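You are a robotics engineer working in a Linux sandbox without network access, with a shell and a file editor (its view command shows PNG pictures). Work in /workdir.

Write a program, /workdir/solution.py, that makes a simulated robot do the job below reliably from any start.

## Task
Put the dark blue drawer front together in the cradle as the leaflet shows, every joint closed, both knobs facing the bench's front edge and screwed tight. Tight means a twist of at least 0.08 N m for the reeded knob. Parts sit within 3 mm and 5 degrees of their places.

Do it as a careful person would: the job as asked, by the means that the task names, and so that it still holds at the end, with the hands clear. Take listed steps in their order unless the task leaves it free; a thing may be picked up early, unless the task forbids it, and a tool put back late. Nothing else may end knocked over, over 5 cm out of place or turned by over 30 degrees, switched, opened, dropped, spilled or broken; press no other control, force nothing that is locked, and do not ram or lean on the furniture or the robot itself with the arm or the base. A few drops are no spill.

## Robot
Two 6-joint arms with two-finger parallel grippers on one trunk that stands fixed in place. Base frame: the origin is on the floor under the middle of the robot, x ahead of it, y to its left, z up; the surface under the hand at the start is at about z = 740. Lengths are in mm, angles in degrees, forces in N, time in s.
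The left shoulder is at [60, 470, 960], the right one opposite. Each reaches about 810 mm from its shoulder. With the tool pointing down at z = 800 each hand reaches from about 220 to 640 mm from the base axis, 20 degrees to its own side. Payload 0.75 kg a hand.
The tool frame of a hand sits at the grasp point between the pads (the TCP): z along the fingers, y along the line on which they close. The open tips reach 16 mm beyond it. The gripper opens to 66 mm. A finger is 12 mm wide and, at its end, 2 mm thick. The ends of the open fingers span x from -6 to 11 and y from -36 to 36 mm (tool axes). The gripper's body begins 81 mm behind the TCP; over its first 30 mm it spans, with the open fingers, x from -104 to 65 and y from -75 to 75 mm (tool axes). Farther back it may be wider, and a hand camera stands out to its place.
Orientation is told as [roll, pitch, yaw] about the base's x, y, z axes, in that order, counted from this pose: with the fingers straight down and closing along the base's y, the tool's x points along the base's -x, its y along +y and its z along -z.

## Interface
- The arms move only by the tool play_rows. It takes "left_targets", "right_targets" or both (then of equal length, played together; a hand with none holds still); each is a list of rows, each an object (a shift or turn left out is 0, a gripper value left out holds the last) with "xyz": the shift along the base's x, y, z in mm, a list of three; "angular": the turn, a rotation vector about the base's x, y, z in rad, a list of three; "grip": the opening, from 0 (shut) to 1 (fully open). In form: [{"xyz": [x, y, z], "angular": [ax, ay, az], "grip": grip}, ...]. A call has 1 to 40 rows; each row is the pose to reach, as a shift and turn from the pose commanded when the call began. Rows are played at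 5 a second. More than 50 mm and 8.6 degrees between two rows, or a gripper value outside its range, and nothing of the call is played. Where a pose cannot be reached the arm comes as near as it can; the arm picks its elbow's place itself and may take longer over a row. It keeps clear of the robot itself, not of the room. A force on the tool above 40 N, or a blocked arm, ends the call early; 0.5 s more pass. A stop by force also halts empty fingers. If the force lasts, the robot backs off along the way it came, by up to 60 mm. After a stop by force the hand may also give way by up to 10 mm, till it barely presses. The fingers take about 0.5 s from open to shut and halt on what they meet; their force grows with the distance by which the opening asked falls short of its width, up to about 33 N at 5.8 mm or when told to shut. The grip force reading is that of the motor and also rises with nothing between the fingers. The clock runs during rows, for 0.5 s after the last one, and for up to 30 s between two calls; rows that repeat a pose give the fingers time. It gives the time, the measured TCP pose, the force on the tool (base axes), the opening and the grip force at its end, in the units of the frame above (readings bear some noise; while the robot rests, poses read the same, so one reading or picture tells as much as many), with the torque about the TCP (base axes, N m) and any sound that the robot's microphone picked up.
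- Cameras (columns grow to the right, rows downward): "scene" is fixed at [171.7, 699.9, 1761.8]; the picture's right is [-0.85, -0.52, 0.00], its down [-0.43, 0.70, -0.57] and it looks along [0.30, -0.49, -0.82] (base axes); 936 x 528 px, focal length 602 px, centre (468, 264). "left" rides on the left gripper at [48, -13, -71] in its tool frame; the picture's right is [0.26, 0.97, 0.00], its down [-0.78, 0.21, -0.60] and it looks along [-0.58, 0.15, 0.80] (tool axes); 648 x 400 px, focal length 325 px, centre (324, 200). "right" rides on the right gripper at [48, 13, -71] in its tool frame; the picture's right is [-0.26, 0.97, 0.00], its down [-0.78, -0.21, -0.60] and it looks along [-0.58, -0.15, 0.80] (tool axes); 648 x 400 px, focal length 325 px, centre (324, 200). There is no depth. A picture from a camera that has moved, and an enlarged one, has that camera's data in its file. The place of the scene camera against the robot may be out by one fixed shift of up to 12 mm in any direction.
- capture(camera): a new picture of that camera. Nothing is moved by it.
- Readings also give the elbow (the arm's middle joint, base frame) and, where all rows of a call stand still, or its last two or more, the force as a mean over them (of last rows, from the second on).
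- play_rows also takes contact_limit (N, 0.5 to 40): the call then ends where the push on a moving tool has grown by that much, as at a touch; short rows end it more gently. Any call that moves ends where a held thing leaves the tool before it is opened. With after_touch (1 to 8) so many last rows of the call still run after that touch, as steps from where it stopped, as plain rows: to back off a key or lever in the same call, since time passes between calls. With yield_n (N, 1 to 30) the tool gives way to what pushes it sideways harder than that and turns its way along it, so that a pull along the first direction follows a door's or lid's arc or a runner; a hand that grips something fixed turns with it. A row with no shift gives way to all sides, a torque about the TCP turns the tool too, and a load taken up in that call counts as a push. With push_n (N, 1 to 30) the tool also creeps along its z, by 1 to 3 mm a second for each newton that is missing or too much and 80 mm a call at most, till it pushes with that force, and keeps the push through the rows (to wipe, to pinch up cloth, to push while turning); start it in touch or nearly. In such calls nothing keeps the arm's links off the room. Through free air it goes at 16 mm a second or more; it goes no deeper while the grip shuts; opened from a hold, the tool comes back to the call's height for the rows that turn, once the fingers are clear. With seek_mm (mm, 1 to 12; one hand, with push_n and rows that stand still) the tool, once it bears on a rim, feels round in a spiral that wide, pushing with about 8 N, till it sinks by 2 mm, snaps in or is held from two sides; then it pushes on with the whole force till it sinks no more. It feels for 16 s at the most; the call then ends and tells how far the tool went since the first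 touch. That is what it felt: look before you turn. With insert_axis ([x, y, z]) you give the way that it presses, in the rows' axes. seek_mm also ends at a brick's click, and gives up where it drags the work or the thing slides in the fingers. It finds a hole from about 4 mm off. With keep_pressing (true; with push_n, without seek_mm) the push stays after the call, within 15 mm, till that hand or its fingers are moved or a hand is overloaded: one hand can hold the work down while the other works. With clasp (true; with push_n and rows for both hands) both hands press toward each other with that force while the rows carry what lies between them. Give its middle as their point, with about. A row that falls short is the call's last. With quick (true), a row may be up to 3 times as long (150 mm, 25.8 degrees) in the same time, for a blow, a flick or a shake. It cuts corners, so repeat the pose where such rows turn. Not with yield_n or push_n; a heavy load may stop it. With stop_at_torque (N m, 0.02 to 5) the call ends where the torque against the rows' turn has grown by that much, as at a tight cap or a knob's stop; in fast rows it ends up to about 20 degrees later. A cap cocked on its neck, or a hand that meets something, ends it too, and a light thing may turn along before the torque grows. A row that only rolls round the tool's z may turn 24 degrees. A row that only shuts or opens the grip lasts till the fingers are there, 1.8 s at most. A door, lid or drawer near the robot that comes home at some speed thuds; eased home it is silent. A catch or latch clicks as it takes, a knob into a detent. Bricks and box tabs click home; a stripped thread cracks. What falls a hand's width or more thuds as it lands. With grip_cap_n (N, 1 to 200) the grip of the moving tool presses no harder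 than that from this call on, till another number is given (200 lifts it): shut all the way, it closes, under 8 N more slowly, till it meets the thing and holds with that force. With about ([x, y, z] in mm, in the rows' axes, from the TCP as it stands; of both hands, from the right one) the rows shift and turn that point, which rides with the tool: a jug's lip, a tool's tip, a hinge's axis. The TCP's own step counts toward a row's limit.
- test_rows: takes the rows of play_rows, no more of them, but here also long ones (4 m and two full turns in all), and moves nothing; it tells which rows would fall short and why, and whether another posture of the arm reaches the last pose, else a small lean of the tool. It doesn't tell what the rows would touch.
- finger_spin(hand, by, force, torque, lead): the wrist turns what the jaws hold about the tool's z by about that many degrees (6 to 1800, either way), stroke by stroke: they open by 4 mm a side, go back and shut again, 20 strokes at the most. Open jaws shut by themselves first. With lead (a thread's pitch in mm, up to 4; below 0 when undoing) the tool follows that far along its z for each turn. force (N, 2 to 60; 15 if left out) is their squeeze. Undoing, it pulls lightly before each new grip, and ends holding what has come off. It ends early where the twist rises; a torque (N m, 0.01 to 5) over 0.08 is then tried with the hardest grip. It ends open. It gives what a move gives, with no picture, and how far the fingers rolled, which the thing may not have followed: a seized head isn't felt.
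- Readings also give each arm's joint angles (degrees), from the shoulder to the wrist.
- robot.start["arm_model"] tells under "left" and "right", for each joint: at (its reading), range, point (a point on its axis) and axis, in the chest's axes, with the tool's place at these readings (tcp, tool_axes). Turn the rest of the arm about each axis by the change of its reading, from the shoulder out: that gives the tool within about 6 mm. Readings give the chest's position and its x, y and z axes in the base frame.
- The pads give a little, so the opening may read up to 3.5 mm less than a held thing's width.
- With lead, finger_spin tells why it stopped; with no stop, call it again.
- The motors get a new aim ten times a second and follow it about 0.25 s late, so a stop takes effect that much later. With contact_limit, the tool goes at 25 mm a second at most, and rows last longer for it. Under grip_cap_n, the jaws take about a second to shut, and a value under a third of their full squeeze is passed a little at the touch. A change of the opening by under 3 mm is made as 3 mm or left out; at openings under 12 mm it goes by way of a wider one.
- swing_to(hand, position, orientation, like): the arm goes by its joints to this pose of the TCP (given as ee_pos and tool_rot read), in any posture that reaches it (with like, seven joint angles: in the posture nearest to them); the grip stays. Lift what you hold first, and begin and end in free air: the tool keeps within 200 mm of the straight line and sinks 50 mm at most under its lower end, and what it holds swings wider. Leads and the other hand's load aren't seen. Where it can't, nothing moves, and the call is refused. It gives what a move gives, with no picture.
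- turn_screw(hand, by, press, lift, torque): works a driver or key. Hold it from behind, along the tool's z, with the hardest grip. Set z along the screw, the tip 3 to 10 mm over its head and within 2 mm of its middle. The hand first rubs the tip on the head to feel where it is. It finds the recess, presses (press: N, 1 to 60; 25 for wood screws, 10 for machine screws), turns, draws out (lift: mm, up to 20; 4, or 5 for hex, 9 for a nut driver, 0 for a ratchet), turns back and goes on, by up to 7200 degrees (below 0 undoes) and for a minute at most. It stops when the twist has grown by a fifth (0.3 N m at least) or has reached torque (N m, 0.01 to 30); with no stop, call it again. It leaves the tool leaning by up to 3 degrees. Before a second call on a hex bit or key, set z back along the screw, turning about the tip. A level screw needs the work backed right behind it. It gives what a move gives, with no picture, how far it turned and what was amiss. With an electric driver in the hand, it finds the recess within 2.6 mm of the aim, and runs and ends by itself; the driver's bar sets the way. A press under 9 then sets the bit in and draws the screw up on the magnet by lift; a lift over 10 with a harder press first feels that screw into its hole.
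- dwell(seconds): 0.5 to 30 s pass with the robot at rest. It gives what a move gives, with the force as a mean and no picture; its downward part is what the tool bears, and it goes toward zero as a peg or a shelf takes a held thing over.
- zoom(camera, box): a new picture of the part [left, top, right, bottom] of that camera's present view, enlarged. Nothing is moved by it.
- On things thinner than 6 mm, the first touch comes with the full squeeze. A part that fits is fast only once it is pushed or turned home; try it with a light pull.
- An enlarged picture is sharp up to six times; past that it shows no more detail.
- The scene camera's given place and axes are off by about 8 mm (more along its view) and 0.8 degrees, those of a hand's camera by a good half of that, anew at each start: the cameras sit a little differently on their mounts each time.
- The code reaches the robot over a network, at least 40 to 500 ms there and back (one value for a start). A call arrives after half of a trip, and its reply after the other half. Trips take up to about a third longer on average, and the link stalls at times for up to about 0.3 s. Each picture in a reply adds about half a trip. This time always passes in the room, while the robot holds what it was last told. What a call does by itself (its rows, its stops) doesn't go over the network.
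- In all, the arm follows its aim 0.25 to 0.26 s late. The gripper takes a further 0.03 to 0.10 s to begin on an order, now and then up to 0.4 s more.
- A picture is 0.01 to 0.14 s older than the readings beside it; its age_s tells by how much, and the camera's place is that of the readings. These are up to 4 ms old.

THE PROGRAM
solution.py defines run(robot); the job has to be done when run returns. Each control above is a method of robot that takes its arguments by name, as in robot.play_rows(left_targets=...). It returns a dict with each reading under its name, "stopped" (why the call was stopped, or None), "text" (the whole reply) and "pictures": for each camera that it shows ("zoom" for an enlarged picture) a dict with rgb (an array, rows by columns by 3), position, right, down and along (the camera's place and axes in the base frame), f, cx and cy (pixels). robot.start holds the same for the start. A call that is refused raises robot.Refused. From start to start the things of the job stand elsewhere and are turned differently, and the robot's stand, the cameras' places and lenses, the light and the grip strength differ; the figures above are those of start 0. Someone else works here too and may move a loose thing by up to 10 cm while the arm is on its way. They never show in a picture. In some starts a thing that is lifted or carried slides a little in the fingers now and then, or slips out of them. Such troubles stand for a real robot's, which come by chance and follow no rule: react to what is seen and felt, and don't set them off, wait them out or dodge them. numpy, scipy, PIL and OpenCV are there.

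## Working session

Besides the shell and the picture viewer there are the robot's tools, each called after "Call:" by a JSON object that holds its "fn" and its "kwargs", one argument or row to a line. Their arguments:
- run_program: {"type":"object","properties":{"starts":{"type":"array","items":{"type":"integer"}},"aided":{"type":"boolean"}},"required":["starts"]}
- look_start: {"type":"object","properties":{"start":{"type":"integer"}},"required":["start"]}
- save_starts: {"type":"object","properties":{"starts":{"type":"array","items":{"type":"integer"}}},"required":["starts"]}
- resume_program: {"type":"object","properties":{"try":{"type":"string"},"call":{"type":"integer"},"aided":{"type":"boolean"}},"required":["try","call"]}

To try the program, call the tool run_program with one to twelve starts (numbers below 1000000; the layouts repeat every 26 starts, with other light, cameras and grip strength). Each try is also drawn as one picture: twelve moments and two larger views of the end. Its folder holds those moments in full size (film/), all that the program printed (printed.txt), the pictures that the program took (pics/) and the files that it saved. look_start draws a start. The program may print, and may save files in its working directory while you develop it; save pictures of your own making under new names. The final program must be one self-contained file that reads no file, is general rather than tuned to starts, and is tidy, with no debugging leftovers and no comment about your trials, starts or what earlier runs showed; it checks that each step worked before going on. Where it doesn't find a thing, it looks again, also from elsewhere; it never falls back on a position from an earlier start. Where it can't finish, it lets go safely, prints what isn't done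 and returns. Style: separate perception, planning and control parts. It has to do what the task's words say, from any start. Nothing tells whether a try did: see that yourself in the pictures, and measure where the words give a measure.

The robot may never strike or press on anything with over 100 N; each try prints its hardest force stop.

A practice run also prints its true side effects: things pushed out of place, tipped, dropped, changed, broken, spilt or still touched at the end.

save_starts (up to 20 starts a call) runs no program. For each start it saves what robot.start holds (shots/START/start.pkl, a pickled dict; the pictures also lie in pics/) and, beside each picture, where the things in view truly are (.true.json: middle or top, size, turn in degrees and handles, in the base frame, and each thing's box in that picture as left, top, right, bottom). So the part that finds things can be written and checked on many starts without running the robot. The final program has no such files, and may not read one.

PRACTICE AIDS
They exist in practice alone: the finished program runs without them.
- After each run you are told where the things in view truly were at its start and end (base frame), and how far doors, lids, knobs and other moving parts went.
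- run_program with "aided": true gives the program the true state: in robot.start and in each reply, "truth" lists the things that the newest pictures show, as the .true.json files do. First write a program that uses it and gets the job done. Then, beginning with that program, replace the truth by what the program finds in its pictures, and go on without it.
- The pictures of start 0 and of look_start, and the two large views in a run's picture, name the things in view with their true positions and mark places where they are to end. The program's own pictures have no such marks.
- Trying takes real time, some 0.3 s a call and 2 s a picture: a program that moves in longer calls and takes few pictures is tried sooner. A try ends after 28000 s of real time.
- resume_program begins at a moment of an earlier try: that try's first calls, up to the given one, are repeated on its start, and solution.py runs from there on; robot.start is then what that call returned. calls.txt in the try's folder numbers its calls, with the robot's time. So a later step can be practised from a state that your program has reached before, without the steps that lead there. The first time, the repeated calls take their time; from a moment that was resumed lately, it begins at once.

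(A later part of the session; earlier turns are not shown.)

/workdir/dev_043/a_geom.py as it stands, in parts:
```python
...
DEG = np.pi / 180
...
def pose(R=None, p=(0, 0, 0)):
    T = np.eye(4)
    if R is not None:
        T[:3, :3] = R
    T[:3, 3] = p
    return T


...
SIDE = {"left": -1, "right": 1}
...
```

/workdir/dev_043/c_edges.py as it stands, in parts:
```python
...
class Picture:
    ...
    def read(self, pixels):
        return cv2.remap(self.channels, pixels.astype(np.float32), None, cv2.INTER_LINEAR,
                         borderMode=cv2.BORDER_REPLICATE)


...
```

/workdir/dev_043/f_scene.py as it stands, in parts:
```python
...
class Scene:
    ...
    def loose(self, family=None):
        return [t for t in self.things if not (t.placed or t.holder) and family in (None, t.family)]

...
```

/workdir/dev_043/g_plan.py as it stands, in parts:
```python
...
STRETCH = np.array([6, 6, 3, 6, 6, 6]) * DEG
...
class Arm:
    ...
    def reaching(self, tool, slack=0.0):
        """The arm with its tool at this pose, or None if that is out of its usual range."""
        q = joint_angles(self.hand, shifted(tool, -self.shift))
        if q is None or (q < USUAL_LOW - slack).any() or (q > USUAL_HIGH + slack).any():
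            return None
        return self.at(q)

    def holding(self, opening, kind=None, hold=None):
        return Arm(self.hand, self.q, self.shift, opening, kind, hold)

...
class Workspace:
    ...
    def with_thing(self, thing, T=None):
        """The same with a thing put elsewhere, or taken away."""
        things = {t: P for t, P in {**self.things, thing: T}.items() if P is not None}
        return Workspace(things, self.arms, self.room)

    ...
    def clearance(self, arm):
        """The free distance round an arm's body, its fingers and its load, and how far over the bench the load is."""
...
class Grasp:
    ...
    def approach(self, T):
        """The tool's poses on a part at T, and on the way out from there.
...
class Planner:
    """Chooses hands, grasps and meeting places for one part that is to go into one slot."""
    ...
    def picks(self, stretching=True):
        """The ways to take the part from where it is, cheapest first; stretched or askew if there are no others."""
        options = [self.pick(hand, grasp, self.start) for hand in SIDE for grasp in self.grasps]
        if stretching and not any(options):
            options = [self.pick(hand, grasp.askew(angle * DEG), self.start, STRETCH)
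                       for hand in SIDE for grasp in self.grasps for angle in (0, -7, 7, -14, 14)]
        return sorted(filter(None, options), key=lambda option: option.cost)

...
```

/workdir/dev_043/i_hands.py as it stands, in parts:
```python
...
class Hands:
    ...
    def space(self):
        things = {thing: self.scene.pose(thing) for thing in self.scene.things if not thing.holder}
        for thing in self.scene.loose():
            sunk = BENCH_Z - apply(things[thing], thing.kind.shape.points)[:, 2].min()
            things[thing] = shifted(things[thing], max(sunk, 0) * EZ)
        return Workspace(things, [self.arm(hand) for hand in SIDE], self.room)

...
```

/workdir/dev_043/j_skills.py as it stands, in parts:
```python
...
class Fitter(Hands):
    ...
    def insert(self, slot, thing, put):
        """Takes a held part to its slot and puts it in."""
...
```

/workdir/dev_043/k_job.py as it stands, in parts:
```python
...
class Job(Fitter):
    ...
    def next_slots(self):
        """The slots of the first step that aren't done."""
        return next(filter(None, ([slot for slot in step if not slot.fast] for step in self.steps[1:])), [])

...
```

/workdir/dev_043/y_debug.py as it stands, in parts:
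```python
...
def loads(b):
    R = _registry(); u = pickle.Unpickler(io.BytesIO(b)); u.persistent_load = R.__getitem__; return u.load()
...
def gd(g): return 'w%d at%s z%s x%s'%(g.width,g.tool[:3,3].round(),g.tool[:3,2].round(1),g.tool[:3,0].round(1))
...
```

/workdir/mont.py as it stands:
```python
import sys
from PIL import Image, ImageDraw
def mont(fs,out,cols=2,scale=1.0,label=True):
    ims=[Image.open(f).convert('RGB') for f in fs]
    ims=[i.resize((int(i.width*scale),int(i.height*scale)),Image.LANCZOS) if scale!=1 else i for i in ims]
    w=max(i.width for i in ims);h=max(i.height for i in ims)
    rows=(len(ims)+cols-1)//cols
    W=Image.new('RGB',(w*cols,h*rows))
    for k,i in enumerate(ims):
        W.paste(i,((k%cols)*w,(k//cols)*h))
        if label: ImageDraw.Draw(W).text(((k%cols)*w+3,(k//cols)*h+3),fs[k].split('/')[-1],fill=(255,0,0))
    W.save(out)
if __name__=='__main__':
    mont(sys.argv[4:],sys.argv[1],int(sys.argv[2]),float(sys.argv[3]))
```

```bash
cd /workdir; grep -n "SETBACK\|PICK\|PASS\|INSERT\|INSPECT\|TIGHT\|LAY\|END\|!\|survey" runs/043_start364/log.txt | cut -c1-330 | tail -50
```

```text
22:[44 98] INSERT bottom rail left cost 0.1 q [ 37.  40.  73.  16.  57. 120.]
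64:[97 158] PICK upright 48 left w45 at[-11.  -0. -19.] z[0.9 0.  0.5] x[ 0.5  0.  -0.9] cost 0.5 q [  -5.   32.  100.   34.   55. -116.] left stile
69:[106 179] INSERT left stile left cost 0.0 q [  44.   11.  128. -108.   40.  -43.]
100:[134 218] PICK upright 26 left w45 at[-8.  0.  6.] z[ 1.   0.  -0.3] x[-0.3  0.  -1. ] cost 2.0 q [ 30.  12. 131. -18.  46. -44.] right stile
106:[145 235] INSERT right stile left cost 1.1 q [ 69.  61.  47. -82.  67. 104.]
137:[177 292] PICK upright 20 left w45 at[-8.  0. -6.] z[1.  0.  0.3] x[-0.3  0.   1. ] cost 0.2 q [ -3.  18. 122.  23.  41.  74.] muntin
142:[186 313] INSERT muntin left cost 0.1 q [  61.   35.  101. -102.   59.  135.]
173:[216 361] PICK panel 59 right w5 at[-20.   3.  -8.] z[ 0.9 -0.2  0.4] x[-0.5 -0.3  0.8] cost 0.3 q [ 37.  20. 122. -38.  48. -56.] right panel
178:[227 387] INSERT right panel right cost 0.1 q [ 64.  30.  77. -71.  49. 116.]
223:[276 458] PICK panel 13 right w5 at[-21.   1.   3.] z[1. 0. 0.] x[ 0.  -0.4 -0.9] cost 2.0 q [ 1. 39. 80.  0. 61. 83.] left panel
228:[286 478] PASS panel 13 w8 at[ -0.   2. -49.] z[0.  0.3 0.9] x[ 0.  -0.9  0.3] cost 1.8 [378.   -3.1 940.6]
234:[301 506] INSERT left panel left cost 0.5 q [ 29.  24.  58.  18.  88. -61.]
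273:[339 562] PICK rail 39 right w45 at[-8. 35.  0.] z[ 0.9 -0.3  0. ] x[-0.3 -0.9  0. ] cost 3.2 q [ 61.  46.  71.  14.  46. 142.] top rail
279:[351 586] PASS rail 39 w20 at[  0. -32. -12.] z[0.  0.3 1. ] x[ 0.   1.  -0.3] cost 1.8 [404.   -7.  959.2]
285:[367 614] INSERT top rail left cost 0.0 q [ 36.  30.  62.  12.  78. 124.]
329:[419 677] PICK knob 52 left w30 at[-30.   2.   1.] z[ 0.9 -0.3 -0.2] x[0.3 0.8 0.5] cost 0.2 q [ -0.  38.  84.  24.  57. -91.] left knob
334:[428 699] INSERT left knob left cost 0.1 q [  57.   21.  129. -121.   53.    5.]
366:[465 754] TIGHTEN left knob
408:[522 873] TIGHT False
424:[538 896] TIGHT False
440:[554 918] TIGHT False
456:[570 939] TIGHT False
473:[587 963] TIGHT False
489:[603 985] TIGHT False
503:[616 1003] TIGHT True
508:[628 1025] INSPECT [] [] 0.8 [ 0.3 -0.7 -0.2] [ 0.4 -0.7  0.1] [ 1.1 -0.1 -0.5] [-0.2 -0.1 -0.1] [ 0.5 -2.  -1.3] [ 0.5 -1.5 -1.1] [ 0.8 -0.8 -0.1] [ 0.5 -1.9 -1.6]
511:[629 1028] PICK knob 56 right w30 at[-29.  -4.  -2.] z[0.8 0.5 0.3] x[-0.6  0.7  0.4] cost 6.4 q [ 27.  33. 100.  51.  39.  85.] right knob
516:[638 1046] LAY knob 56 [307.8 -37.7 740. ] cost 1.4
521:[648 1066] PICK knob 56 right w30 at[-30.  -2.  -1.] z[0.9 0.3 0.2] x[ 0.3 -0.8 -0.5] cost 0.8 q [ 52.  32.  94.  25.  45. -73.] right knob
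524:[656 1083]   ! play_rows stopped in row 6 (right hand): the held thing left the tool; the commanded pose is now the measured one | heard: thud stopped in row 6 (right hand): the held thing left the tool; the commanded pose is now the measured one
525:[656 1083] SETBACK Lost("the knob isn't where it should be") ['fill', 'pick', 'glide', 'follow']
527:[671 1110] survey tied 8 of 8 pa13[469 164 846] mu20[469  87 847] st26[469 -71 847] cr36[470  87 740] ra39[470  86 920] ra41[469  86 774] st48[470 243 847] kn52[466 164 845] pa59[469   7 847] kn361[ 440 -571  758] [] 48s
529:[672 1143] PICK knob 361 right w30 at[-11.  -0.   7.] z[-0.8  0.  -0.6] x[-0.6  0.   0.8] cost 6.9 q [-22.  19. 145. 157.  28.  11.] right knob
531:[675 1154] SETBACK Lost("the knob isn't where it should be") ['fill', 'pick', 'close_on', 'find', 'expect']
533:[691 1186] survey tied 8 of 8 pa13[469 165 846] mu20[469  88 846] st26[469 -70 846] cr36[470  88 740] ra39[470  87 920] ra41[469  88 774] st48[470 244 847] kn52[466 165 845] pa59[469   7 847] kn796[ 459 -557  771] [] 44s
535:[692 1219] PICK knob 796 right w30 at[-11.  -0.  -0.] z[-1.  0.  0.] x[ 0.  0. -1.] cost 3.2 q [  6.  37.  97. -37.  67. 131.] right knob
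537:[694 1226] SETBACK Lost("the knob isn't where it should be") ['fill', 'pick', 'close_on', 'find', 'expect']
539:[709 1253] survey tied 8 of 8 pa13[470 166 845] mu20[470  89 846] st26[471 -70 846] cr36[471  89 740] ra39[471  88 920] ra41[470  88 774] st48[470 245 847] kn52[467 166 845] pa59[470   8 847] ['knob'] 30s
540:[719 1298] survey tied 14 of 14 pa13[473 167 845] mu20[473  90 846] st26[474 -68 846] cr36[474  90 740] ra39[474  89 920] ra41[474  90 773] st48[473 247 847] kn52[470 167 845] pa59[473   9 847] ['knob'] 37s
541:[729 1347] survey tied 20 of 20 pa13[473 164 845] mu20[473  87 846] st26[473 -71 846] cr36[474  87 740] ra39[474  86 920] ra41[473  87 773] st48[474 244 846] kn52[471 164 844] pa59[473   6 847] ['knob'] 60s
542:[729 1347] SETBACK Setback('not found: knob') ['take_stock', 'survey']
544:[744 1399] survey tied 8 of 8 pa13[474 165 845] mu20[474  88 846] st26[474 -71 846] cr36[475  88 740] ra39[475  87 920] ra41[474  87 773] st48[475 244 846] kn52[471 164 844] pa59[474   7 847] kn1819[272 789 751] [] 6s
546:[745 1409] SETBACK Setback('no part for the right knob can be taken') ['fill']
548:[745 1409] SETBACK Setback('no part for the right knob can be taken') ['fill']
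550:[759 1435] survey tied 8 of 8 pa13[472 164 845] mu20[472  87 846] st26[473 -71 846] cr36[473  88 740] ra39[473  87 920] ra41[473  87 773] st48[473 244 847] kn52[470 164 844] pa59[472   7 847] ['knob'] 31s
551:[769 1479] survey tied 14 of 14 pa13[475 166 845] mu20[475  88 846] st26[476 -69 846] cr36[476  89 740] ra39[476  88 920] ra41[476  89 773] st48[475 246 846] kn52[472 165 844] pa59[475   8 847] ['knob'] 43s
552:[779 1528] survey tied 20 of 20 pa13[477 160 845] mu20[476  83 846] st26[476 -75 846] cr36[477  83 740] ra39[477  82 920] ra41[477  83 773] st48[478 240 846] kn52[474 160 844] pa59[476   2 847] kn2531[276 809 768] [] 31s
554:[780 1562] PICK knob 2531 left w30 at[-11.  -7.   0.] z[-0.8  0.6 -0. ] x[ 0.6  0.8 -0. ] cost 4.8 q [-40.  20. 132. -83.  32. -60.] right knob
557:[784 1571] SETBACK Lost("the knob isn't where it should be") ['fill', 'pick', 'close_on', 'find', 'expect']
558:[786 1580] END Not done: right knob
```

View /workdir/runs/043_start358/film.png

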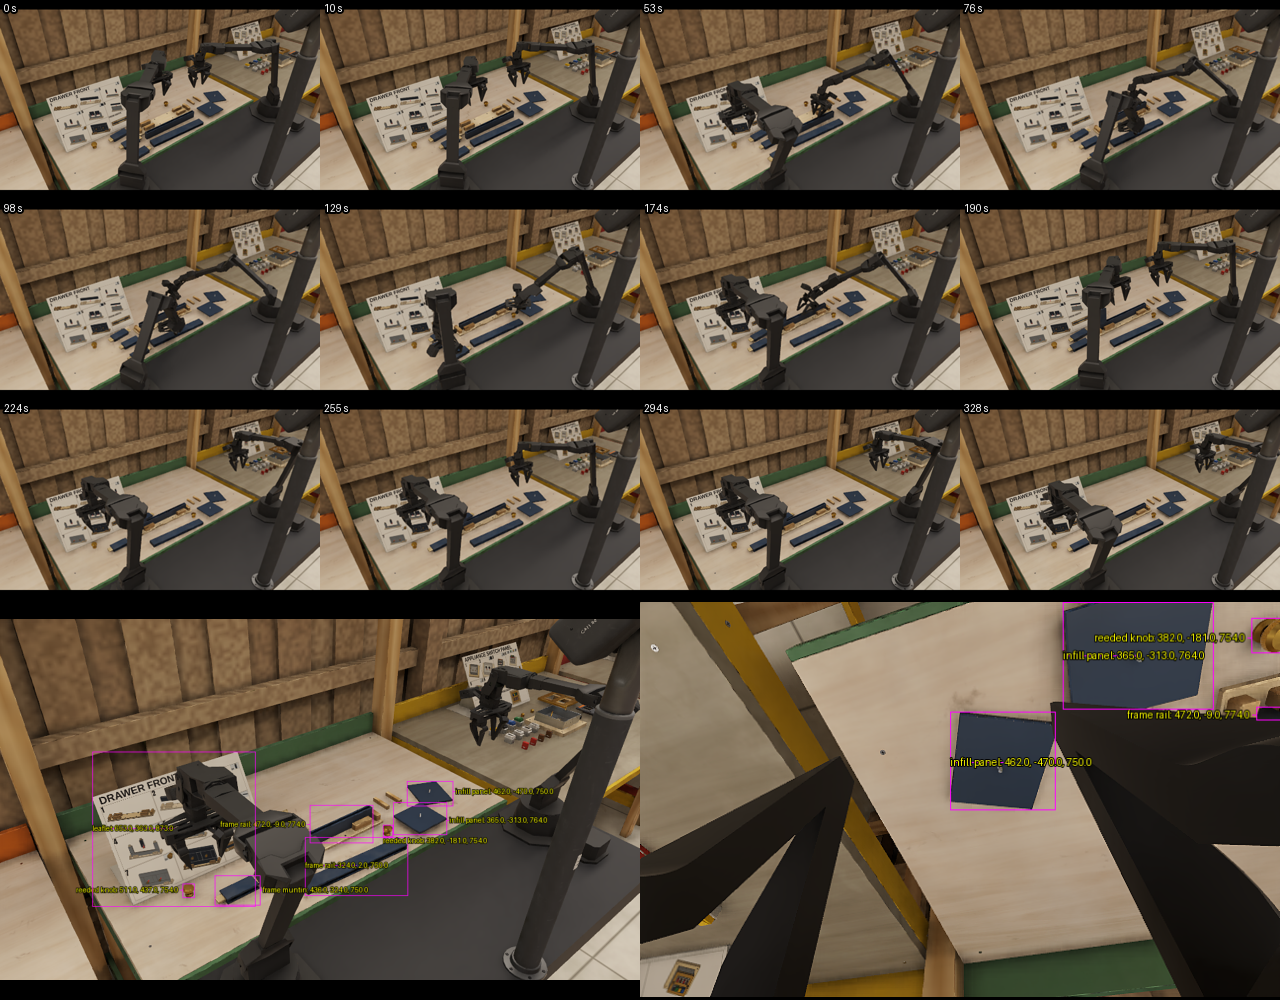

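```bash
cd /workdir; ls runs/043_start358/*.pkl | grep state; cat dev/g_plan.py | sed -n 1,420p
```

```text
runs/043_start358/state0016_t39.10.pkl
runs/043_start358/state0051_t84.00.pkl
runs/043_start358/state0070_t117.30.pkl
runs/043_start358/state0106_t166.70.pkl
runs/043_start358/state0121_t194.20.pkl
runs/043_start358/state0131_t213.20.pkl
runs/043_start358/state0149_t242.80.pkl
runs/043_start358/state0168_t279.30.pkl
runs/043_start358/state0185_t312.00.pkl


# ======================================================================================
# Planning: keeping clear of things
# ======================================================================================

USUAL_LOW = np.array([-95, -52, 30, -163, 18, -165]) * DEG
USUAL_HIGH = np.array([97, 62, 165, 163, 108, 165]) * DEG
STRETCH = np.array([6, 6, 3, 6, 6, 6]) * DEG
LEVERS = np.array([750, 750, 550, 330, 350, 200])
AT_WORK, IN_TRANSIT = np.array([7.0, 0.4, -1.0, 0.0]), np.array([25.0, 18.0, 15.0, 55.0])
RANDOM = np.random.default_rng(0)


def strain(q):
    """A cost that grows from 0 to 1 for each joint that nears an end of its usual range."""
    return (np.clip(1 - np.minimum(q - USUAL_LOW, USUAL_HIGH - q) / (22 * DEG), 0, 1) ** 2).sum()


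def exposure(points):
    """A cost for holding a part so that, if it slips out, it falls far, off the bench or out of reach."""
    x, _, z = points.mean(0)
    overhang = BENCH_FRONT + 40 - points[:, 0].min()
    return max(abs(x - 460) - 100, 0) / 40 + max(z - 870, 0) / 150 + max(overhang, 0) / 80


def joint_path(start, waypoints, stride):
    """Joint angles for rows that pass some waypoints, with about `stride` mm between them."""
    path = []
    for end in waypoints:
        count = int(np.linalg.norm((end - start) * LEVERS) / stride) + 1
        path += [start + (end - start) * k / count for k in range(1, count + 1)] + [end]
        start = end
    return path


def block_distances(points, blocks):
    """The distance of each point from the nearest of some blocks (axes, centres and half sizes)."""
    axes, centres, halves = blocks
    beyond = np.abs((points - centres[:, None]) @ axes) - halves[:, None]
    outside = np.maximum(beyond, 0)
    return (np.sqrt(np.einsum("bpk,bpk->bp", outside, outside)) + np.minimum(beyond.max(2), 0)).min(0)


def stacked(placed):
    """The blocks of some (pose, blocks) pairs as three arrays."""
    rows = [(T[:3, :3], apply(T, centre), half) for T, blocks in placed for centre, half in blocks]
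    return [np.array(column) for column in zip(*rows)]


class Arm:
    """An arm at true joint angles q, with its opening and the kind of thing that it holds at `hold`."""

    LINKS = np.array([(1 - t, t, 0) for t in (0.4, 0.6, 0.8, 1)]
                     + [(0, 1 - t, t) for t in (0.17, 0.33, 0.5, 0.67, 0.83)])
    LINK_RADIUS, SHOULDER_RADIUS, LEAST_REACH = 48.0, 125.0, 70.0

    def __init__(self, hand, q, shift, opening, kind=None, hold=None):
        self.hand, self.q, self.shift, self.opening, self.kind, self.hold = hand, q, shift, opening, kind, hold
        self.posture = Posture(hand, q)
        self.tool = shifted(self.posture.tool, shift)

    def at(self, q):
        return Arm(self.hand, q, self.shift, self.opening, self.kind, self.hold)

    def reaching(self, tool, slack=0.0):
        """The arm with its tool at this pose, or None if that is out of its usual range."""
        q = joint_angles(self.hand, shifted(tool, -self.shift))
        if q is None or (q < USUAL_LOW - slack).any() or (q > USUAL_HIGH + slack).any():
            return None
        return self.at(q)

    def holding(self, opening, kind=None, hold=None):
        return Arm(self.hand, self.q, self.shift, opening, kind, hold)

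    def balls(self):
        """Centres and radii that cover the links, the hand, the fingers and the load, and where these start."""
        joints = np.array([self.posture.shoulder, self.posture.elbow, self.posture.wrist]) + self.shift
        spheres = HAND_SPHERES[self.hand]
        local = [spheres[:, :3]] + [probes + side * self.opening / 2 * EY for side, probes in FINGER_PROBES.items()]
        centres = np.vstack([self.LINKS @ joints, apply(self.tool, np.vstack(local))])
        starts = [0, len(self.LINKS) + len(spheres), len(centres)]
        load = apply(self.tool @ self.hold, self.kind.probes) if self.kind else [1e4 * (EX + EZ)]
        centres = np.vstack([centres, load])
        radii = np.zeros(len(centres))
        radii[:starts[1]] = np.r_[np.full(len(self.LINKS), self.LINK_RADIUS), spheres[:, 3]]
        return centres, radii, starts

    def from_itself(self):
        """How far the hand and its load are from the robot's own body, and the wrist from being over the shoulder."""
        (centres, radii, starts), posture, links = self.balls, self.posture, len(self.LINKS)
        outer = np.r_[starts[1] - 4:starts[1], starts[2]:len(centres)]
        from_links = (cdist(centres[outer], centres[:links - 1]).min(1) - radii[outer]).min() - self.LINK_RADIUS
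        from_shoulder = np.linalg.norm(centres - posture.shoulder, axis=1) - self.SHOULDER_RADIUS
        from_trunk = np.minimum(from_shoulder, centres[:, 0])
        reach = (posture.wrist - posture.shoulder) @ cross(posture.axes[1], EZ)
        return min(from_links, (from_trunk - radii)[links:].min(), reach - self.LEAST_REACH)

    def from_arm(self, arm):
        """The distance of each of this arm's balls from another arm and its load."""
        centres, radii, starts = arm.balls
        distances = (cdist(self.balls[0], centres[:starts[2]]) - np.maximum(radii[:starts[2]], 4)).min(1)
        distances[:self.balls[2][1]] -= 6
        if arm.kind:
            load = stacked([(arm.tool @ arm.hold, arm.kind.blocks)])
            distances = np.minimum(distances, block_distances(self.balls[0], load))
        return distances


class Room:
    """What stands still round the work: the robot's stand, the bench with its ends, and the leaflet."""

    YS = np.arange(-1000.0, 1001, 20)
    FLOOR = [PLATFORM, (np.array([BENCH_FRONT + 500, 0, BENCH_Z - 50]), np.array([500, 1500, 50]))]

    def __init__(self, middle, leaflet=None, used=None):
        """Where the leaflet isn't known, the bench counts as free only as far back as the points `used` lie on it."""
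        self.middle, self.margins = middle, 2
        self.back = np.full(len(self.YS), 520.0 if leaflet is None else 790.0)
        self.placed = [(np.eye(4), self.FLOOR)] + [(leaflet, LEAFLET.blocks)] * (leaflet is not None)
        if leaflet is None and used is not None:
            aside = np.maximum(np.abs(self.YS[:, None] - used[:, 1]) - 60, 0)
            self.back = np.maximum((used[:, 0] + 15 - 0.5 * aside).max(1), np.median(used[:, 0]) + 60)

    def widen(self):
        """Gives up half of the margin that is kept from the leaflet, or from where it may be; twice at most."""
        if self.margins:
            self.margins, self.back = self.margins - 1, self.back + 10
            self.placed[1:] = [(T @ pose(None, 10 * EX), blocks) for T, blocks in self.placed[1:]]

    def within(self, points):
        """How far some points are from the ends and the back of the free space."""
        x, y, z = points.T
        behind = 0.9 * (np.interp(y, self.YS, self.back) - x) + 0.45 * (z - BENCH_Z)
        return np.minimum(760 - np.abs(y - self.middle), np.maximum(behind, z - 1030))


class Workspace:
    """What the arms must keep clear of: the room, the things and each other."""

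    def __init__(self, things, arms, room):
        """things maps each thing that isn't held to its pose."""
        self.things, self.arms, self.room = things, arms, room
        self.blocks = stacked(room.placed + [(T, thing.kind.blocks) for thing, T in things.items()])

    def with_thing(self, thing, T=None):
        """The same with a thing put elsewhere, or taken away."""
        things = {t: P for t, P in {**self.things, thing: T}.items() if P is not None}
        return Workspace(things, self.arms, self.room)

    def with_arms(self, *arms):
        return Workspace(self.things, arms, self.room)

    def clearance(self, arm):
        """The free distance round an arm's body, its fingers and its load, and how far over the bench the load is."""
        centres, radii, starts = arm.balls
        free = np.minimum(block_distances(centres, self.blocks), self.room.within(centres))
        for near in self.arms:
            if near.hand != arm.hand:
                free = np.minimum(free, arm.from_arm(near))
        clear = np.minimum.reduceat(free - radii, starts)
        clear[0] = min(clear[0], arm.from_itself() + 10)
        return np.r_[clear, centres[starts[2]:, 0].mean() - BENCH_FRONT if arm.kind else np.inf]

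    def along(self, arm, tools, need, slack=0.0):
        """The arm at each of some tool poses and its least clearance; None if one is out of reach or too tight."""
        arms = []
        for tool in tools:
            there = arm.reaching(tool, slack)
            if there is None or arms and np.abs(there.q - arms[-1].q).max() > 2:
                return None
            arms.append(there)
        least = np.full(4, np.inf)
        for step in arms:
            least = np.minimum(least, self.clearance(step))
            if (least < need).any():
                return None
        return arms, least

    def stroke(self, arm):
        """The angles of the last joint between which the hand can roll freely, in the clockwise order."""
        ends, need = [], min(18, self.clearance(arm)[0] - 1)
        for step in np.array([-1, 1]) * SIDE[arm.hand] * 6 * DEG:
            q = arm.q
            while abs(q[5] + step) < 168 * DEG and self.clearance(arm.at(q + step * np.eye(6)[5]))[0] > need:
                q = q + step * np.eye(6)[5]
            ends.append(q[5])
        return ends

    def _share_free(self, arm, start, end, need):
        """The share of a straight move of the joints that is free."""
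        length, done, safe = np.abs(end - start) @ LEVERS + 1e-6, 0.0, 0.0
        while True:
            spare = (self.clearance(arm.at(start + done * (end - start))) - need).min()
            if spare < 0:
                return safe
            if done == 1:
                return 1.0
            safe, done = done, min(1.0, done + max(1.5 * spare, 20) / length)

    def route(self, arm, goal):
        """Joint angles that lead the arm to the goal by free straight moves, or None."""
        need = np.minimum(IN_TRANSIT, np.minimum(self.clearance(arm), self.clearance(arm.at(goal))) - 2)
        if self._share_free(arm, arm.q, goal, need) == 1:
            return [goal]
        routes = itertools.takewhile(bool, (self._detour(arm, goal, need) for _ in range(5 if arm.kind else 2)))
        return min(routes, key=lambda route: self._risk(arm, route), default=None)

    @staticmethod
    def _risk(arm, route):
        """A cost for a route's length, the more so where the load is exposed."""
        steps = [arm.at(q) for q in joint_path(arm.q, route, 50)]
        return sum(1 + exposure(apply(step.tool @ arm.hold, arm.kind.probes)) if arm.kind else 1 for step in steps)

    def _detour(self, arm, goal, need):
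        """A way round what is in between, found by growing a random tree from each end."""
        trees = [[[arm.q]], [[goal]]]
        for count in range(600):
            width = min(0.15 + count / 150, 1) * np.array([0.6, 0.6, 0.6, 1.2, 0.7, 1.5])
            target = arm.q + RANDOM.random() * (goal - arm.q) + width * (RANDOM.normal(size=6) - (0, 0.6, 0.3, 0, 0, 0))
            target, paths = np.clip(target, USUAL_LOW, USUAL_HIGH), {}
            for k in (count % 2, 1 - count % 2):
                path = min(trees[k], key=lambda nodes: np.abs(nodes[-1] - target) @ LEVERS)
                share = self._share_free(arm, path[-1], target, need)
                if share < 1:
                    share *= 0.8
                target = path[-1] + share * (target - path[-1])
                paths[k] = path + [target]
                if share > 0.05:
                    trees[k].append(paths[k])
            if share == 1:
                return self._shortened(arm, paths[0] + paths[1][-2::-1], need)[1:]
        return None

    def _shortened(self, arm, path, need):
        for _ in range(4):
            k = 1
            while k < len(path) - 1:
                before, after = path[k - 1], path[k + 1]
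                eased = (path[k] + (before + after) / 2) / 2
                if self._share_free(arm, before, after, need) == 1:
                    del path[k]
                    continue
                if self._share_free(arm, before, eased, need) == self._share_free(arm, eased, after, need) == 1:
                    path[k] = eased
                k += 1
        return path


# ======================================================================================
# Planning: grasps
# ======================================================================================


class Grasp:
    """A way to hold a part: the tool's pose in the part's axes, the way in, the part's width there and a cost."""

    squared = None

    def __init__(self, tool, into, width, cost, planned=True):
        self.tool, self.hold, self.into, self.width, self.cost = tool, inverse(tool), into, width, cost
        self.opening, self.planned = min(width + 18, FULL_OPENING), planned

    @property
    def swivels(self):
        """Whether this is a hold on a panel's stud, round which the panel turns easily."""
        return self.width < 6

    def measured(self, hold):
        """The same grasp with the part where it truly sits in the hand."""
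        return Grasp(inverse(hold), self.into, self.width, self.cost, False)

    def turned(self, turn):
        """The grasp that a turn of the part's axes makes of this one."""
        return Grasp(turn @ self.tool, turn[:3, :3] @ self.into, self.width, self.cost, self.planned)

    def discredit(self):
        """Notes that the grasp has missed, so that others are tried first."""
        (self.squared or self).cost += 1

    def askew(self, angle):
        """This grasp with the pads at an angle to the part; as they shut, it becomes the grasp `squared`."""
        spot = self.tool @ PAD_SPOT
        grasp = self.turned(spot @ pose(rot_x(angle)) @ inverse(spot))
        grasp.squared, grasp.cost = self, self.cost + 1 + 4 * abs(angle)
        return grasp

    def approach(self, T):
        """The tool's poses on a part at T, and on the way out from there.

        A level way out from a stud or knob that points level soon bends up, along the panel's face.
        """
        way = -T[:3, :3] @ unit(self.into + self.tool[:3, 2])
        level = abs(way[2]) < 0.15 and abs(T[2, 0]) < 0.15 and self.width < 45 and abs(self.into[0]) > 0.5
        return [shifted(T @ self.tool, by) for by in (0, 20 * way, 22 * way + 45 * EZ if level else 48 * way)]


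def pinches(centre, into, closing, room, width, leans, cost=0.0, off_axis=3.5):
    """Grasps on a spot, with fingertips that go `room` beyond it, leaning about the line on which they close."""
    grasps = []
    for flip, lean in itertools.product((-1, 1), {sign * lean * DEG for lean in leans for sign in (-1, 1)}):
        R = rotation(lean * closing) @ axes_from(into, flip * closing)
        beyond = min((room - 5 * abs(np.sin(lean))) / np.cos(lean), 14)
        grasps.append(Grasp(pose(R, centre - R @ (off_axis, 0, 16 - beyond)), into, width, cost + 0.8 * lean ** 2))
    return grasps


def rail_grasps():
    grasps = []
    for s, y in itertools.product((-1, 1), (0, -28, 28)):
        grasps += pinches(np.array([0, y, s * 9]), -s * EZ, EX, 13, 20, (0, 15, 30, 45), abs(y) / 50)
        grasps += pinches(y * EY, -s * EX, EZ, 7.5, 45, (0, 20, 35), abs(y) / 50)
    return grasps


def upright_grasps():
    grasps = []
    for s in (-1, 1):
        for z in (0, -18, 18):
            grasps += pinches(z * EZ, -s * EX, EY, 7.5, 45, (0, 15, 27, 40), abs(z) / 100)
        grasps += pinches(s * 30 * EZ, -s * EZ, EX, 12, 20, (0, 20, 40, 55, 70))
    return grasps


def panel_grasps():
    grasps = []
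    for turn in np.arange(0, 180, 22.5) * DEG:
        grasps += pinches(-11.4 * EX, EX, rot_x(turn) @ EY, 6.4, 5, (0, 15, 28, 40, 47))
    for s in (-1, 1):
        grasps += pinches(s * 43 * EZ, -s * EZ, EX, 12, 8, (0, 20, 35, 50))
    return grasps


def knob_grasps():
    """Grasps on the rim of the cap: from its top, from the side of the foot, and across a knob that has toppled."""
    grasps = pinches(-22 * EX, -EZ, EY, 9, KNOB_WIDTH, (0, 15, 30), 1, 0)
    for closing in (rot_x(turn * DEG) @ EY for turn in range(0, 180, 30)):
        grasps += pinches(-22 * EX, EX, closing, 9, KNOB_WIDTH, (0, 20, 35, 43), 0, 0)
        grasps += pinches(-21 * EX, -EX, closing, 6, KNOB_WIDTH, (0, 20, 35), 0.5, 0)
    return grasps


GRASPS = {"rail": rail_grasps(), "upright": upright_grasps(), "panel": panel_grasps(), "knob": knob_grasps()}
KNOB_GRIP, LEAN_BACK = 28.5, 16.0
STEADYING_GRASPS = [grasp for y in range(-160, 161, 40)
                    for grasp in pinches(np.array([0, y, -9]), EZ, EX, 13, 20, (0, 20, 35, 45, 55))]
SCREWING_GRASPS = [Grasp(pose(axes_from(EX, rot_x(turn * DEG) @ EY), -KNOB_GRIP * EX), EX, KNOB_WIDTH, 0)
                   for turn in range(0, 360, 30)]


# ======================================================================================
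# Planning: how a part gets to its place
# ======================================================================================


class Slot:
    """A place of the finished front: a pose on another slot's part, reached by going along `way`.

    On its way the part goes into something at each of its entries: a distance from home, with the direction
    in which the fit is close there. The parts in the slots `guides` lead it, a push takes it as far as `stop`,
    and a knob is then started on its thread by way of `rolls`.
    """

    def __init__(self, title, kind, base, offset, entries, guides=(), way=-EZ, stop=0.0):
        self.title, self.kind, self.base, self.offset, self.way = title, kind, base, offset, way
        self.entries, self.depth, self.guides, self.stop = entries, max(entries, default=0), guides, stop
        self.thing, self.fast, self.rolls = None, False, [roll * DEG for roll in (30, 60, 90) if kind is KNOB]
        self.family = "upright" if kind in (STILE, MUNTIN) else kind.name

    def nominal(self, cradle):
        """The part's pose in the finished front, for a cradle at this pose."""
        return self.base.nominal(cradle) @ self.offset if self.base else cradle

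    def leading_points(self):
        """The points of the part that enter first."""
        ahead = self.kind.probes @ (self.way @ self.offset[:3, :3])
        return self.kind.probes[ahead > ahead.max() - 1]

    def raised(self, lift):
        """The part's pose on its base when it is still so far from home."""
        return shifted(self.offset, -lift * self.way)

    def staging(self):
        """The part's pose on its base at the end of its way through free air."""
        return shifted(self.raised(self.depth + 12), (25 + 25 * self.way[0]) * EZ)

    def socket(self, poses):
        """The pose that the base would have if the guides, whose poses are given by thing, stood on it exactly."""
        if not self.guides:
            return poses(self.base.thing)
        points = np.array([(0, y, z) for z in (-60, 60) for y in (-12, 12)])
        return best_fit(np.vstack([apply(slot.offset, points) for slot in self.guides]),
                        np.vstack([apply(poses(slot.thing), points) for slot in self.guides]),
                        np.tile([0.1, 0.1, 1, 1], len(self.guides)))

    def grooved(self, lift):
        """Whether the slot's tenons are well in their groove so far from home; the work then leans with the hand."""
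        return TENON in self.entries and lift < TENON - 5

    def upright_socket(self, poses, cradle):
        """The socket as it would be if the work stood upright."""
        upright = self.base.nominal(cradle)
        T = inverse(upright) @ self.socket(poses)
        return upright @ pose(rot_x(rotation_vector(T[:3, :3])[0]), T[:3, 3] * (0, 1, 1))

    def nudges(self, entry):
        """The shifts with which to try an entry, one after the other."""
        close = self.entries[entry]
        return [a * close + b * cross(self.way, close)
                for a, b in ((0, 0), (0, 0), (0, 0), (1.6, 0), (-1.6, 0), (0, 1.6), (0, -1.6), (3, 0), (-3, 0))]


def assembly():
    """The leaflet's steps, each a list of slots; the first slot is the cradle itself."""
    height, mortise = (RAIL_HEIGHT + UPRIGHT_HEIGHT) / 2, {TENON: EX, TENON - GROOVE: EY}
    cradle = Slot("cradle", CRADLE, None, None, {})
    rail = Slot("bottom rail", RAIL, cradle, pose(None, (PLATE + RAIL_HEIGHT / 2) * EZ), {22: EX})
    stiles = [Slot(hand + " stile", STILE, rail, pose(rot_z(np.pi * (s < 0)), (0, -s * STILE_Y, height)), mortise)
              for hand, s in SIDE.items()]
```

```bash
cd /workdir; sed -n 420,700p dev/g_plan.py; sed -n 508,532p runs/043_start364/log.txt | cut -c1-250
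```

```text
              for hand, s in SIDE.items()]
    muntin = Slot("muntin", MUNTIN, rail, pose(None, height * EZ), mortise)
    panels = [Slot(hand + " panel", PANEL, rail, pose(None, (0, -s * PANEL_Y, height)), {129: EY, 109: EX},
                   [stile, muntin]) for (hand, s), stile in zip(SIDE.items(), stiles)]
    top = Slot("top rail", RAIL, rail, shifted(HALF_TURN_X, 2 * height * EZ), mortise, stiles + [muntin])
    knobs = [Slot(hand + " knob", KNOB, panel, pose(None, -4 * EX), {STUD: EZ}, way=EX, stop=THREAD - 1)
             for hand, panel in zip(SIDE, panels)]
    return [[cradle], [rail], stiles, [muntin], panels, [top], knobs]


class Option:
    """A way to do something with one hand, and what it costs."""

    def __init__(self, cost, arm, grasp, **details):
        self.cost, self.arm, self.grasp = cost, arm, grasp
        self.__dict__.update(details)


def cheapest(options):
    return min((option for option in options if option), key=lambda option: option.cost, default=None)


def effort(arms, clear):
    """The cost of some postures and of their least clearance."""
    return max(strain(arm.q) for arm in arms) + 1.5 * np.exp(-(clear[0] - AT_WORK[0]) / 12)


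class Planner:
    """Chooses hands, grasps and meeting places for one part that is to go into one slot."""

    def __init__(self, space, thing, slot=None, avoid=()):
        self.space, self.arms = space.with_arms(*avoid).with_thing(thing), {arm.hand: arm for arm in space.arms}
        self.thing, self.slot, self.grasps, self.start = thing, slot, GRASPS[thing.family], space.things.get(thing)

    def reach(self, hand, grasp, T, slack=0.0):
        """Going in to the part at T with open fingers, or out again. Fingers that have held it are clear of it."""
        arm, tools = self.arms[hand].holding(grasp.opening), grasp.approach(T)
        if not arm.reaching(tools[0], slack):
            return None
        space = self.space.with_thing(self.thing, T) if grasp.planned else self.space
        going = space.along(arm, tools, AT_WORK, slack)
        return going and Option(grasp.cost + effort(*going), going[0][-1], grasp, at=going[0][0])

    def pick(self, hand, grasp, T, slack=0.0):
        """Taking the part from where it rests at T."""
        option = self.reach(hand, grasp, T, slack)
        lifting = option and self.space.along(option.at.holding(grasp.width, self.thing.kind, grasp.hold),
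                                              [shifted(T @ grasp.tool, 45 * EZ)], AT_WORK, slack)
        if not lifting:
            return None
        option.cost += max(strain(lifting[0][0].q) - strain(option.at.q), 0)
        return option

    def put(self, hand, grasp, slack=0.0):
        """The best way to bring the part home in this grasp; `turn` is the symmetry that it uses."""
        slot, options = self.slot, []
        if slot.kind is KNOB and grasp.tool[0, 2] < np.cos(28 * DEG):
            return None
        arm, base = self.arms[hand].holding(grasp.width, slot.kind, grasp.hold), self.space.things[slot.base.thing]
        poses = [slot.offset, slot.staging(), slot.raised(slot.depth / 2), slot.raised(slot.depth + 12)]
        poses += [slot.offset @ pose(rot_x(roll)) for roll in slot.rolls]
        for turn in slot.kind.symmetries:
            tools = [base @ T @ turn @ grasp.tool for T in poses]
            going = self.space.along(arm, tools, AT_WORK - (0, 0, np.inf, 0), slack)
            leaving = going and self.reach(hand, grasp, base @ poses[-1 if slot.kind is KNOB else 0] @ turn, slack)
            if leaving:
                options.append(Option(max(effort(*going), leaving.cost - grasp.cost), going[0][1], grasp, turn=turn))
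        return cheapest(options)

    def puts(self):
        """The ways to bring the part home, by hand and grasp; stretched if there are no others."""
        for slack in (0, STRETCH / 2) if self.slot else ():
            options = list(filter(None, (self.put(hand, grasp, slack) for hand in SIDE for grasp in self.grasps)))
            if options:
                return {(option.arm.hand, option.grasp): option for option in options}
        return {}

    def picks(self, stretching=True):
        """The ways to take the part from where it is, cheapest first; stretched or askew if there are no others."""
        options = [self.pick(hand, grasp, self.start) for hand in SIDE for grasp in self.grasps]
        if stretching and not any(options):
            options = [self.pick(hand, grasp.askew(angle * DEG), self.start, STRETCH)
                       for hand in SIDE for grasp in self.grasps for angle in (0, -7, 7, -14, 14)]
        return sorted(filter(None, options), key=lambda option: option.cost)

    def direct(self, picks):
        """The best of some picks after which the same hand can put the part home."""
        return cheapest(Option(pick.cost + self.puts[key].cost, pick.arm, pick.grasp) for pick in picks
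                        if (key := (pick.arm.hand, pick.grasp.squared or pick.grasp)) in self.puts)

    def best_pick(self):
        """The pick that leads home best: directly, through the other hand, or else by way of the bench."""
        picks = self.picks()
        options = [self.direct(picks)]
        if not options[0] or options[0].cost > 2:
            for hand in SIDE:
                for pick in [pick for pick in picks if pick.arm.hand == hand][:8]:
                    meeting = self.handover(pick.arm, pick.grasp.squared or pick.grasp, 200)
                    if meeting:
                        options.append(Option(0.5 + pick.cost + meeting.cost, pick.arm, pick.grasp))
        return cheapest(options) or cheapest(Option(pick.cost + 6, pick.arm, pick.grasp) for pick in picks)

    def handover(self, arm, grasp, tries=1200):
        """Where the part, held by an arm in this grasp, can pass to the other hand in a grasp that leads home.

        A knob that only this hand can put home passes all the same, to be laid down the right way up.
        """
        hand, kind, meetings = arm.hand, self.thing.kind, []
        takers = [put for (taker, _), put in self.puts.items() if taker != hand]
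        if not takers and kind is KNOB:
            takers = self.puts.values()
        takers = sorted((put for put in takers if not put.grasp.swivels and self._compatible(hand, grasp, put.grasp)),
                        key=lambda put: put.cost + put.grasp.cost)[:10]
        giver, taker = arm.holding(grasp.width, kind, grasp.hold), self.arms[other(hand)]
        for _ in range(tries * bool(takers)):
            R = axes_from(RANDOM.normal((0.3, 0.7 * SIDE[hand], -0.5), 0.4), RANDOM.normal(size=3))
            T = pose(R @ grasp.hold[:3, :3], RANDOM.uniform((335, -110, 860), (470, 110, 1060)))
            first = giver.reaching(T @ grasp.tool)
            over_front = max(T[0, 3] + 80 - self.space.things[self.slot.base.thing][0, 3], 0)
            risk = 0.6 * exposure(apply(T, kind.probes)) + over_front / 100
            for put in takers if first else ():
                second = taker.reaching(T @ put.grasp.tool)
                if second:
                    ways = np.abs(first.q - arm.q) + np.abs(second.q - put.arm.q) * (put.arm.hand != hand)
                    cost = put.cost + put.grasp.cost + strain(first.q) + strain(second.q) + risk + ways @ LEVERS / 3000
                    meetings.append(Option(cost, first, put.grasp, pose=T))
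        for meeting in sorted(meetings, key=lambda option: option.cost)[:60]:
            T, taking = meeting.pose, meeting.grasp
            if (self.space.clearance(meeting.arm) < IN_TRANSIT + 5).any():
                continue
            space = self.space.with_arms(meeting.arm)
            coming = space.along(taker.holding(taking.opening), taking.approach(T), AT_WORK + (3, 4, 0, 0))
            holder = coming and coming[0][0].holding(taking.width)
            if coming and self.space.with_arms(holder).along(giver.holding(grasp.opening), grasp.approach(T), AT_WORK):
                return meeting
        return None

    def _compatible(self, hand, grasp, taking):
        """Whether two hands can be on the part in these grasps at once."""
        def points(hand, grasp):
            tips = [probes + side * grasp.opening / 2 * EY for side, probes in FINGER_PROBES.items()]
            balls = np.vstack([HAND_SPHERES[hand] + (0, 0, 0, 7)] + [np.c_[tip, np.full(len(tip), 7)] for tip in tips])
            return apply(grasp.tool, balls[:, :3]), balls[:, 3]

        (a, ra), (b, rb) = points(hand, grasp), points(other(hand), taking)
        return (cdist(a, b) - ra[:, None] - rb).min() > 3

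    def regrasp(self):
        """A hold on the part, which stands in its slot, in which it can be brought home."""
        options = []
        for (hand, _), put in self.puts.items():
            option = self.reach(hand, put.grasp.turned(put.turn), self.start, 4 * DEG)
            options.append(option and Option(option.cost + put.cost, option.arm, option.grasp))
        return cheapest(options)

    def resting_place(self, hand, grasp, is_bare):
        """Where to lay the part down so that it is out of the way and easy to take.

        If there is no such place, it may go closer to others, and be set down on an edge, more and more aslant.
        """
        kind, options = self.thing.kind, []
        others = [column[len(Room.FLOOR):] for column in self.space.blocks]
        for count in range(30000):
            careless = count > 14000
            if careless and options or sum(option.cost < 1.6 + len(options) / 40 for option in options) >= 4:
                break
            slant = max(count - 20000, 0) / 10000 * RANDOM.uniform(-0.7, 0.7, 3) * (1, 1, 0)
            attitude = rotation(slant) @ kind.rests[count % len(kind.rests)]
            place = RANDOM.uniform((BENCH_FRONT + 25, -560, 0), (640, 560, 8 * careless))
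            T = pose(rot_z(RANDOM.uniform(-np.pi, np.pi)) @ attitude,
                     place + (0, self.space.room.middle, BENCH_Z - (kind.shape.points @ attitude[2]).min()))
            points = apply(T, kind.probes)
            if not is_bare(points) or block_distances(points, others).min() < (8 if careless else 22):
                continue
            down = self.pick(hand, grasp, T, 8 * DEG * careless)
            if down:
                options.append(Option(down.cost + self.onward_cost(T) + abs(place[1]) / 800, down.arm, grasp, pose=T))
        return cheapest(options)

    def onward_cost(self, T):
        """What it costs to go on with the part from where it rests at T: home if that can be, or else a step nearer."""
        picks = filter(None, (self.pick(*key, T) for key in self.puts or itertools.product(SIDE, self.grasps)))
        onward = (self.direct if self.slot else cheapest)(picks)
        if onward:
            return onward.cost
        ways = {tuple(grasp.into) for _, grasp in self.puts}
        grasps = [grasp for grasp in self.grasps if tuple(grasp.into) in ways]
        return 5 if any(self.pick(hand, grasp, T) for hand in SIDE for grasp in grasps) else 7


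def rail_hold(space, rail, cradle, hand, y, avoid=()):
    """How a hand can take hold of the rail in the top slot, near a given y and with reach left to lean it back."""
    planner, leant = Planner(space, rail.thing, None, avoid), shifted(rail.nominal(cradle), (LEAN_BACK + 2) * EX)
    options = [option for grasp in STEADYING_GRASPS if (option := planner.reach(hand, grasp, planner.start))]
    for option in options:
        reaches = option.at.reaching(leant @ option.grasp.tool, STRETCH)
        option.cost += abs(option.at.tool[1, 3] - y) / 150 + 2 * (not reaches)
    return cheapest(options)


def screwing(space, slot, rail, cradle):
    """How to screw a slot's knob tight: an option for the hand that turns it, and one for the other on the top rail."""
    panel = slot.base.nominal(cradle)
    planner, turners = Planner(space.with_thing(slot.base.thing, panel), slot.thing), []
    for hand, grasp in itertools.product(SIDE, SCREWING_GRASPS):
        option = planner.reach(hand, grasp, panel @ slot.raised(THREAD / 2), 8 * DEG)
        if option:
            start, end = planner.space.stroke(option.at)
            option.cost += 3 - abs(end - start) + 0.3 * abs(option.at.q[5] - (start + end) / 2)
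            option.sweep = [option.at.at(np.r_[option.at.q[:5], roll]) for roll in np.linspace(start, end, 7)]
            turners.append(option)
    plans = []
    for turner in filter(None, (cheapest(option for option in turners if option.arm.hand == hand) for hand in SIDE)):
        holder = rail_hold(space, rail, cradle, other(turner.arm.hand), turner.at.tool[1, 3] + 30,
                           turner.sweep + [turner.arm])
        plans.append((turner.cost + (holder.cost if holder else 6), turner, holder))
    return min(plans, key=lambda plan: plan[0])[1:] if plans else (None, None)


def built(space, slots, cradle):
    """The workspace as it will be when some more slots are filled."""
    for slot in slots:
        if not slot.thing:
            space = space.with_thing(Thing(slot.title, slot.family, slot.kind), slot.nominal(cradle))
    return space


def shut_in(space, thing, slots, cradle):
    """Whether a loose part lies where some slots are, or would be hard to take once they are filled."""
    T = space.things[thing]
    places = stacked([(shifted(slot.nominal(cradle), lift * EZ), slot.kind.blocks)
                      for slot in slots for lift in (0, 30)])
    if block_distances(apply(T, thing.kind.probes), places).min() < 8:
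        return True
    later = cheapest(Planner(built(space, slots, cradle), thing).picks(stretching=False))
    if later and later.cost < 1.5:
        return False
    now = cheapest(Planner(space, thing).picks())
    return bool(now) and (not later or later.cost > now.cost + 0.5)


def obstacles(space, thing):
    """The loose parts without which a part could be taken."""
    T = space.things[thing]
    return [part for part, there in space.things.items() if part is not thing and not part.placed
            and gap(there, T)[0] < 320 and Planner(space.with_thing(part), thing).picks()]


def viewpoint(space, arm, mount, points, hidden, facing=None, across=None, nearest=130, suits=None):
    """A posture from which the arm's camera sees some points.

    hidden(arm, eye) tells the share of them that is hidden. The camera stands within 50 degrees of the
    direction `facing`, and rather at a right angle to the direction `across`; `suits` can rule directions out.
    """
    centre, options = points.mean(0), []
    aim = rot_x(-12 * DEG)
    for _ in range(2500):
        direction, distance = unit(RANDOM.normal(size=3)), nearest * RANDOM.uniform(1, 1.8) ** 2
        direction[2] = abs(direction[2])
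        if facing is not None:
            direction = unit(facing + 0.75 * direction)
        camera = pose(axes_from(-direction, RANDOM.normal(size=3)) @ aim, centre + distance * direction)
        there = (not suits or suits(direction)) and arm.reaching(camera @ inverse(mount))
        if there:
            cost = distance / 200 + strain(there.q) + np.abs(there.q - arm.q) @ LEVERS / 2500
            cost += direction[2] ** 2 + (0 if across is None else 1.5 * (direction @ across) ** 2)
            options.append(Option(cost, there, None, eye=camera[:3, 3]))
    best = None
    for option in sorted(options, key=lambda option: option.cost):
        if best and option.cost > best.cost:
            break
        if (space.clearance(option.arm) > IN_TRANSIT + 3).all():
            option.cost += 4 * hidden(option.arm, option.eye)
            best = cheapest([best, option])
    return best and best.arm
[628 1025] INSPECT [] [] 0.8 [ 0.3 -0.7 -0.2] [ 0.4 -0.7  0.1] [ 1.1 -0.1 -0.5] [-0.2 -0.1 -0.1] [ 0.5 -2.  -1.3] [ 0.5 -1.5 -1.1] [ 0.8 -0.8 -0.1] [ 0.5 -1.9 -1.6]
[628 1025]   TRUE []
[629 1028] checkpoint
[629 1028] PICK knob 56 right w30 at[-29.  -4.  -2.] z[0.8 0.5 0.3] x[-0.6  0.7  0.4] cost 6.4 q [ 27.  33. 100.  51.  39.  85.] right knob
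[632 1038]     look knob 56 d0.5/0.1 74/78 45/46   
[634 1040]     look knob 56 d0.1/0.1 71/73 56/56   
[638 1046]     look knob 56 d1.0/0.3 87/95 52/52   
[638 1046]   held w30 at[-30.  -5.  -2.] z[0.8 0.5 0.3] x[-0.6  0.7  0.4] width 28.9
[638 1046] LAY knob 56 [307.8 -37.7 740. ] cost 1.4
[640 1054]     look knob 56 d0.1/0.2 10/10 50/50   
[642 1057]     look knob 56 d0.0/0.1 0/0 55/55   
[647 1064]     look knob 56 d1.1/0.9 17/17 45/45   
[648 1066] checkpoint
[648 1066] PICK knob 56 right w30 at[-30.  -2.  -1.] z[0.9 0.3 0.2] x[ 0.3 -0.8 -0.5] cost 0.8 q [ 52.  32.  94.  25.  45. -73.] right knob
[651 1075]     look knob 56 d0.7/0.9 33/33 54/56   
[653 1077]     look knob 56 d0.5/0.1 19/19 58/60   
[656 1083]   ! play_rows stopped in row 6 (right hand): the held thing left the tool; the commanded pose is now the measured one | heard: thud stopped in row 6 (right hand): the held thing left the tool; the commanded pose is now the measured one
[656 1083] SETBACK Lost("the knob isn't where it should be") ['fill', 'pick', 'glide', 'follow']
[657 1084] checkpoint
[671 1110] survey tied 8 of 8 pa13[469 164 846] mu20[469  87 847] st26[469 -71 847] cr36[470  87 740] ra39[470  86 920] ra41[469  86 774] st48[470 243 847] kn52[466 164 845] pa59[469   7 847] kn361[ 440 -571  758] [] 48s
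[672 1143] checkpoint
[672 1143] PICK knob 361 right w30 at[-11.  -0.   7.] z[-0.8  0.  -0.6] x[-0.6  0.   0.8] cost 6.9 q [-22.  19. 145. 157.  28.  11.] right knob
[675 1154]     look knob 361 d0.0/0.0 0/0 6/35 9/35 10/60 11/30 15/49 13/53 11/58 14/52 7/46 6/44 7/44 10/46 8/47 25/51 14/43 9/45 9/41 8/36 16/48 9/37 5/37 8/35 16/51 18/51 8/52 12/29 5/29 9/46 8/30 9/31 8/31 1/14 7/30 10/45 14/56 13/44 10/43 9/55 8
[675 1154] SETBACK Lost("the knob isn't where it should be") ['fill', 'pick', 'close_on', 'find', 'expect']
[676 1158] checkpoint
```

```bash
cd /workdir; cat > exp/m1.py <<'E'
import sys; sys.path.insert(0,'/workdir/exp')
from off import *
job=loads(open('runs/043_start358/state0149_t242.80.pkl','rb').read())
S=job.scene
for t in S.things: print(t.name,t.kind.name,t.identified,t.grooves,S.pose(t)[:3,3])
sp=job.space(); t=[t for t in S.loose('upright') if t.name.endswith('85')][0]
print(S.pose(t)); print(job.leaflet, job.room.margins)
P=Planner(sp,t,job.next_slots()[0]); print(len(P.picks()))
for hand in SIDE:
    for g in P.grasps:
        arm=P.arms[hand].holding(g.opening); tools=g.approach(P.start)
        ar=[arm.reaching(x,STRETCH) for x in tools]
        if all(ar):
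            s=P.space.with_thing(t,P.start)
            print(hand,gd(g),np.min([s.clearance(a) for a in ar],0)[:2],(ar[0].q/DEG).round())
E
python3 exp/m1.py; ls runs/043_start364/film; python3 mont.py /tmp/a.png 2 1 runs/043_start364/look0647.jpg runs/043_start364/look0651.jpg runs/043_start364/look0653.jpg runs/043_start358/look0148.jpg
```

```text
rail 8 rail True {-1: [np.float32(0.24412473)]} [329.32   8.17 750.25]
rail 11 rail True {1: [np.float32(0.29976988), np.float32(0.3434505), np.float32(0.27302146)]} [478.56  -2.03 774.56]
panel 16 panel False {} [ 373.63 -306.7   758.19]
panel 19 panel False {} [ 473.15 -463.1   743.19]
cradle 27 cradle True {} [478.68  -2.12 740.02]
knob 31 knob True {} [513.79 447.4  739.85]
knob 35 knob True {} [ 389.96 -174.54  740.3 ]
upright 48 stile True {-1: [np.float32(1.0012416)]} [477.52 155.47 847.08]
upright 73 muntin True {} [439.4  331.51 749.88]
00_0s.png
01_70s.png
02_155s.png
03_256s.png
04_417s.png
05_643s.png
06_998s.png
07_1171s.png
08_1253s.png
09_1347s.png
10_1480s.png
11_1580s.pngTraceback (most recent call last):
  File "/workdir/exp/m1.py", line 6, in <module>
    sp=job.space(); t=[t for t in S.loose('upright') if t.name.endswith('85')][0]
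                      ~~~~~~~~~~~~~~~~~~~~~~~~~~~~~~~~~~~~~~~~~~~~~~~~~~~~~~~~^^^
IndexError: list index out of range
```

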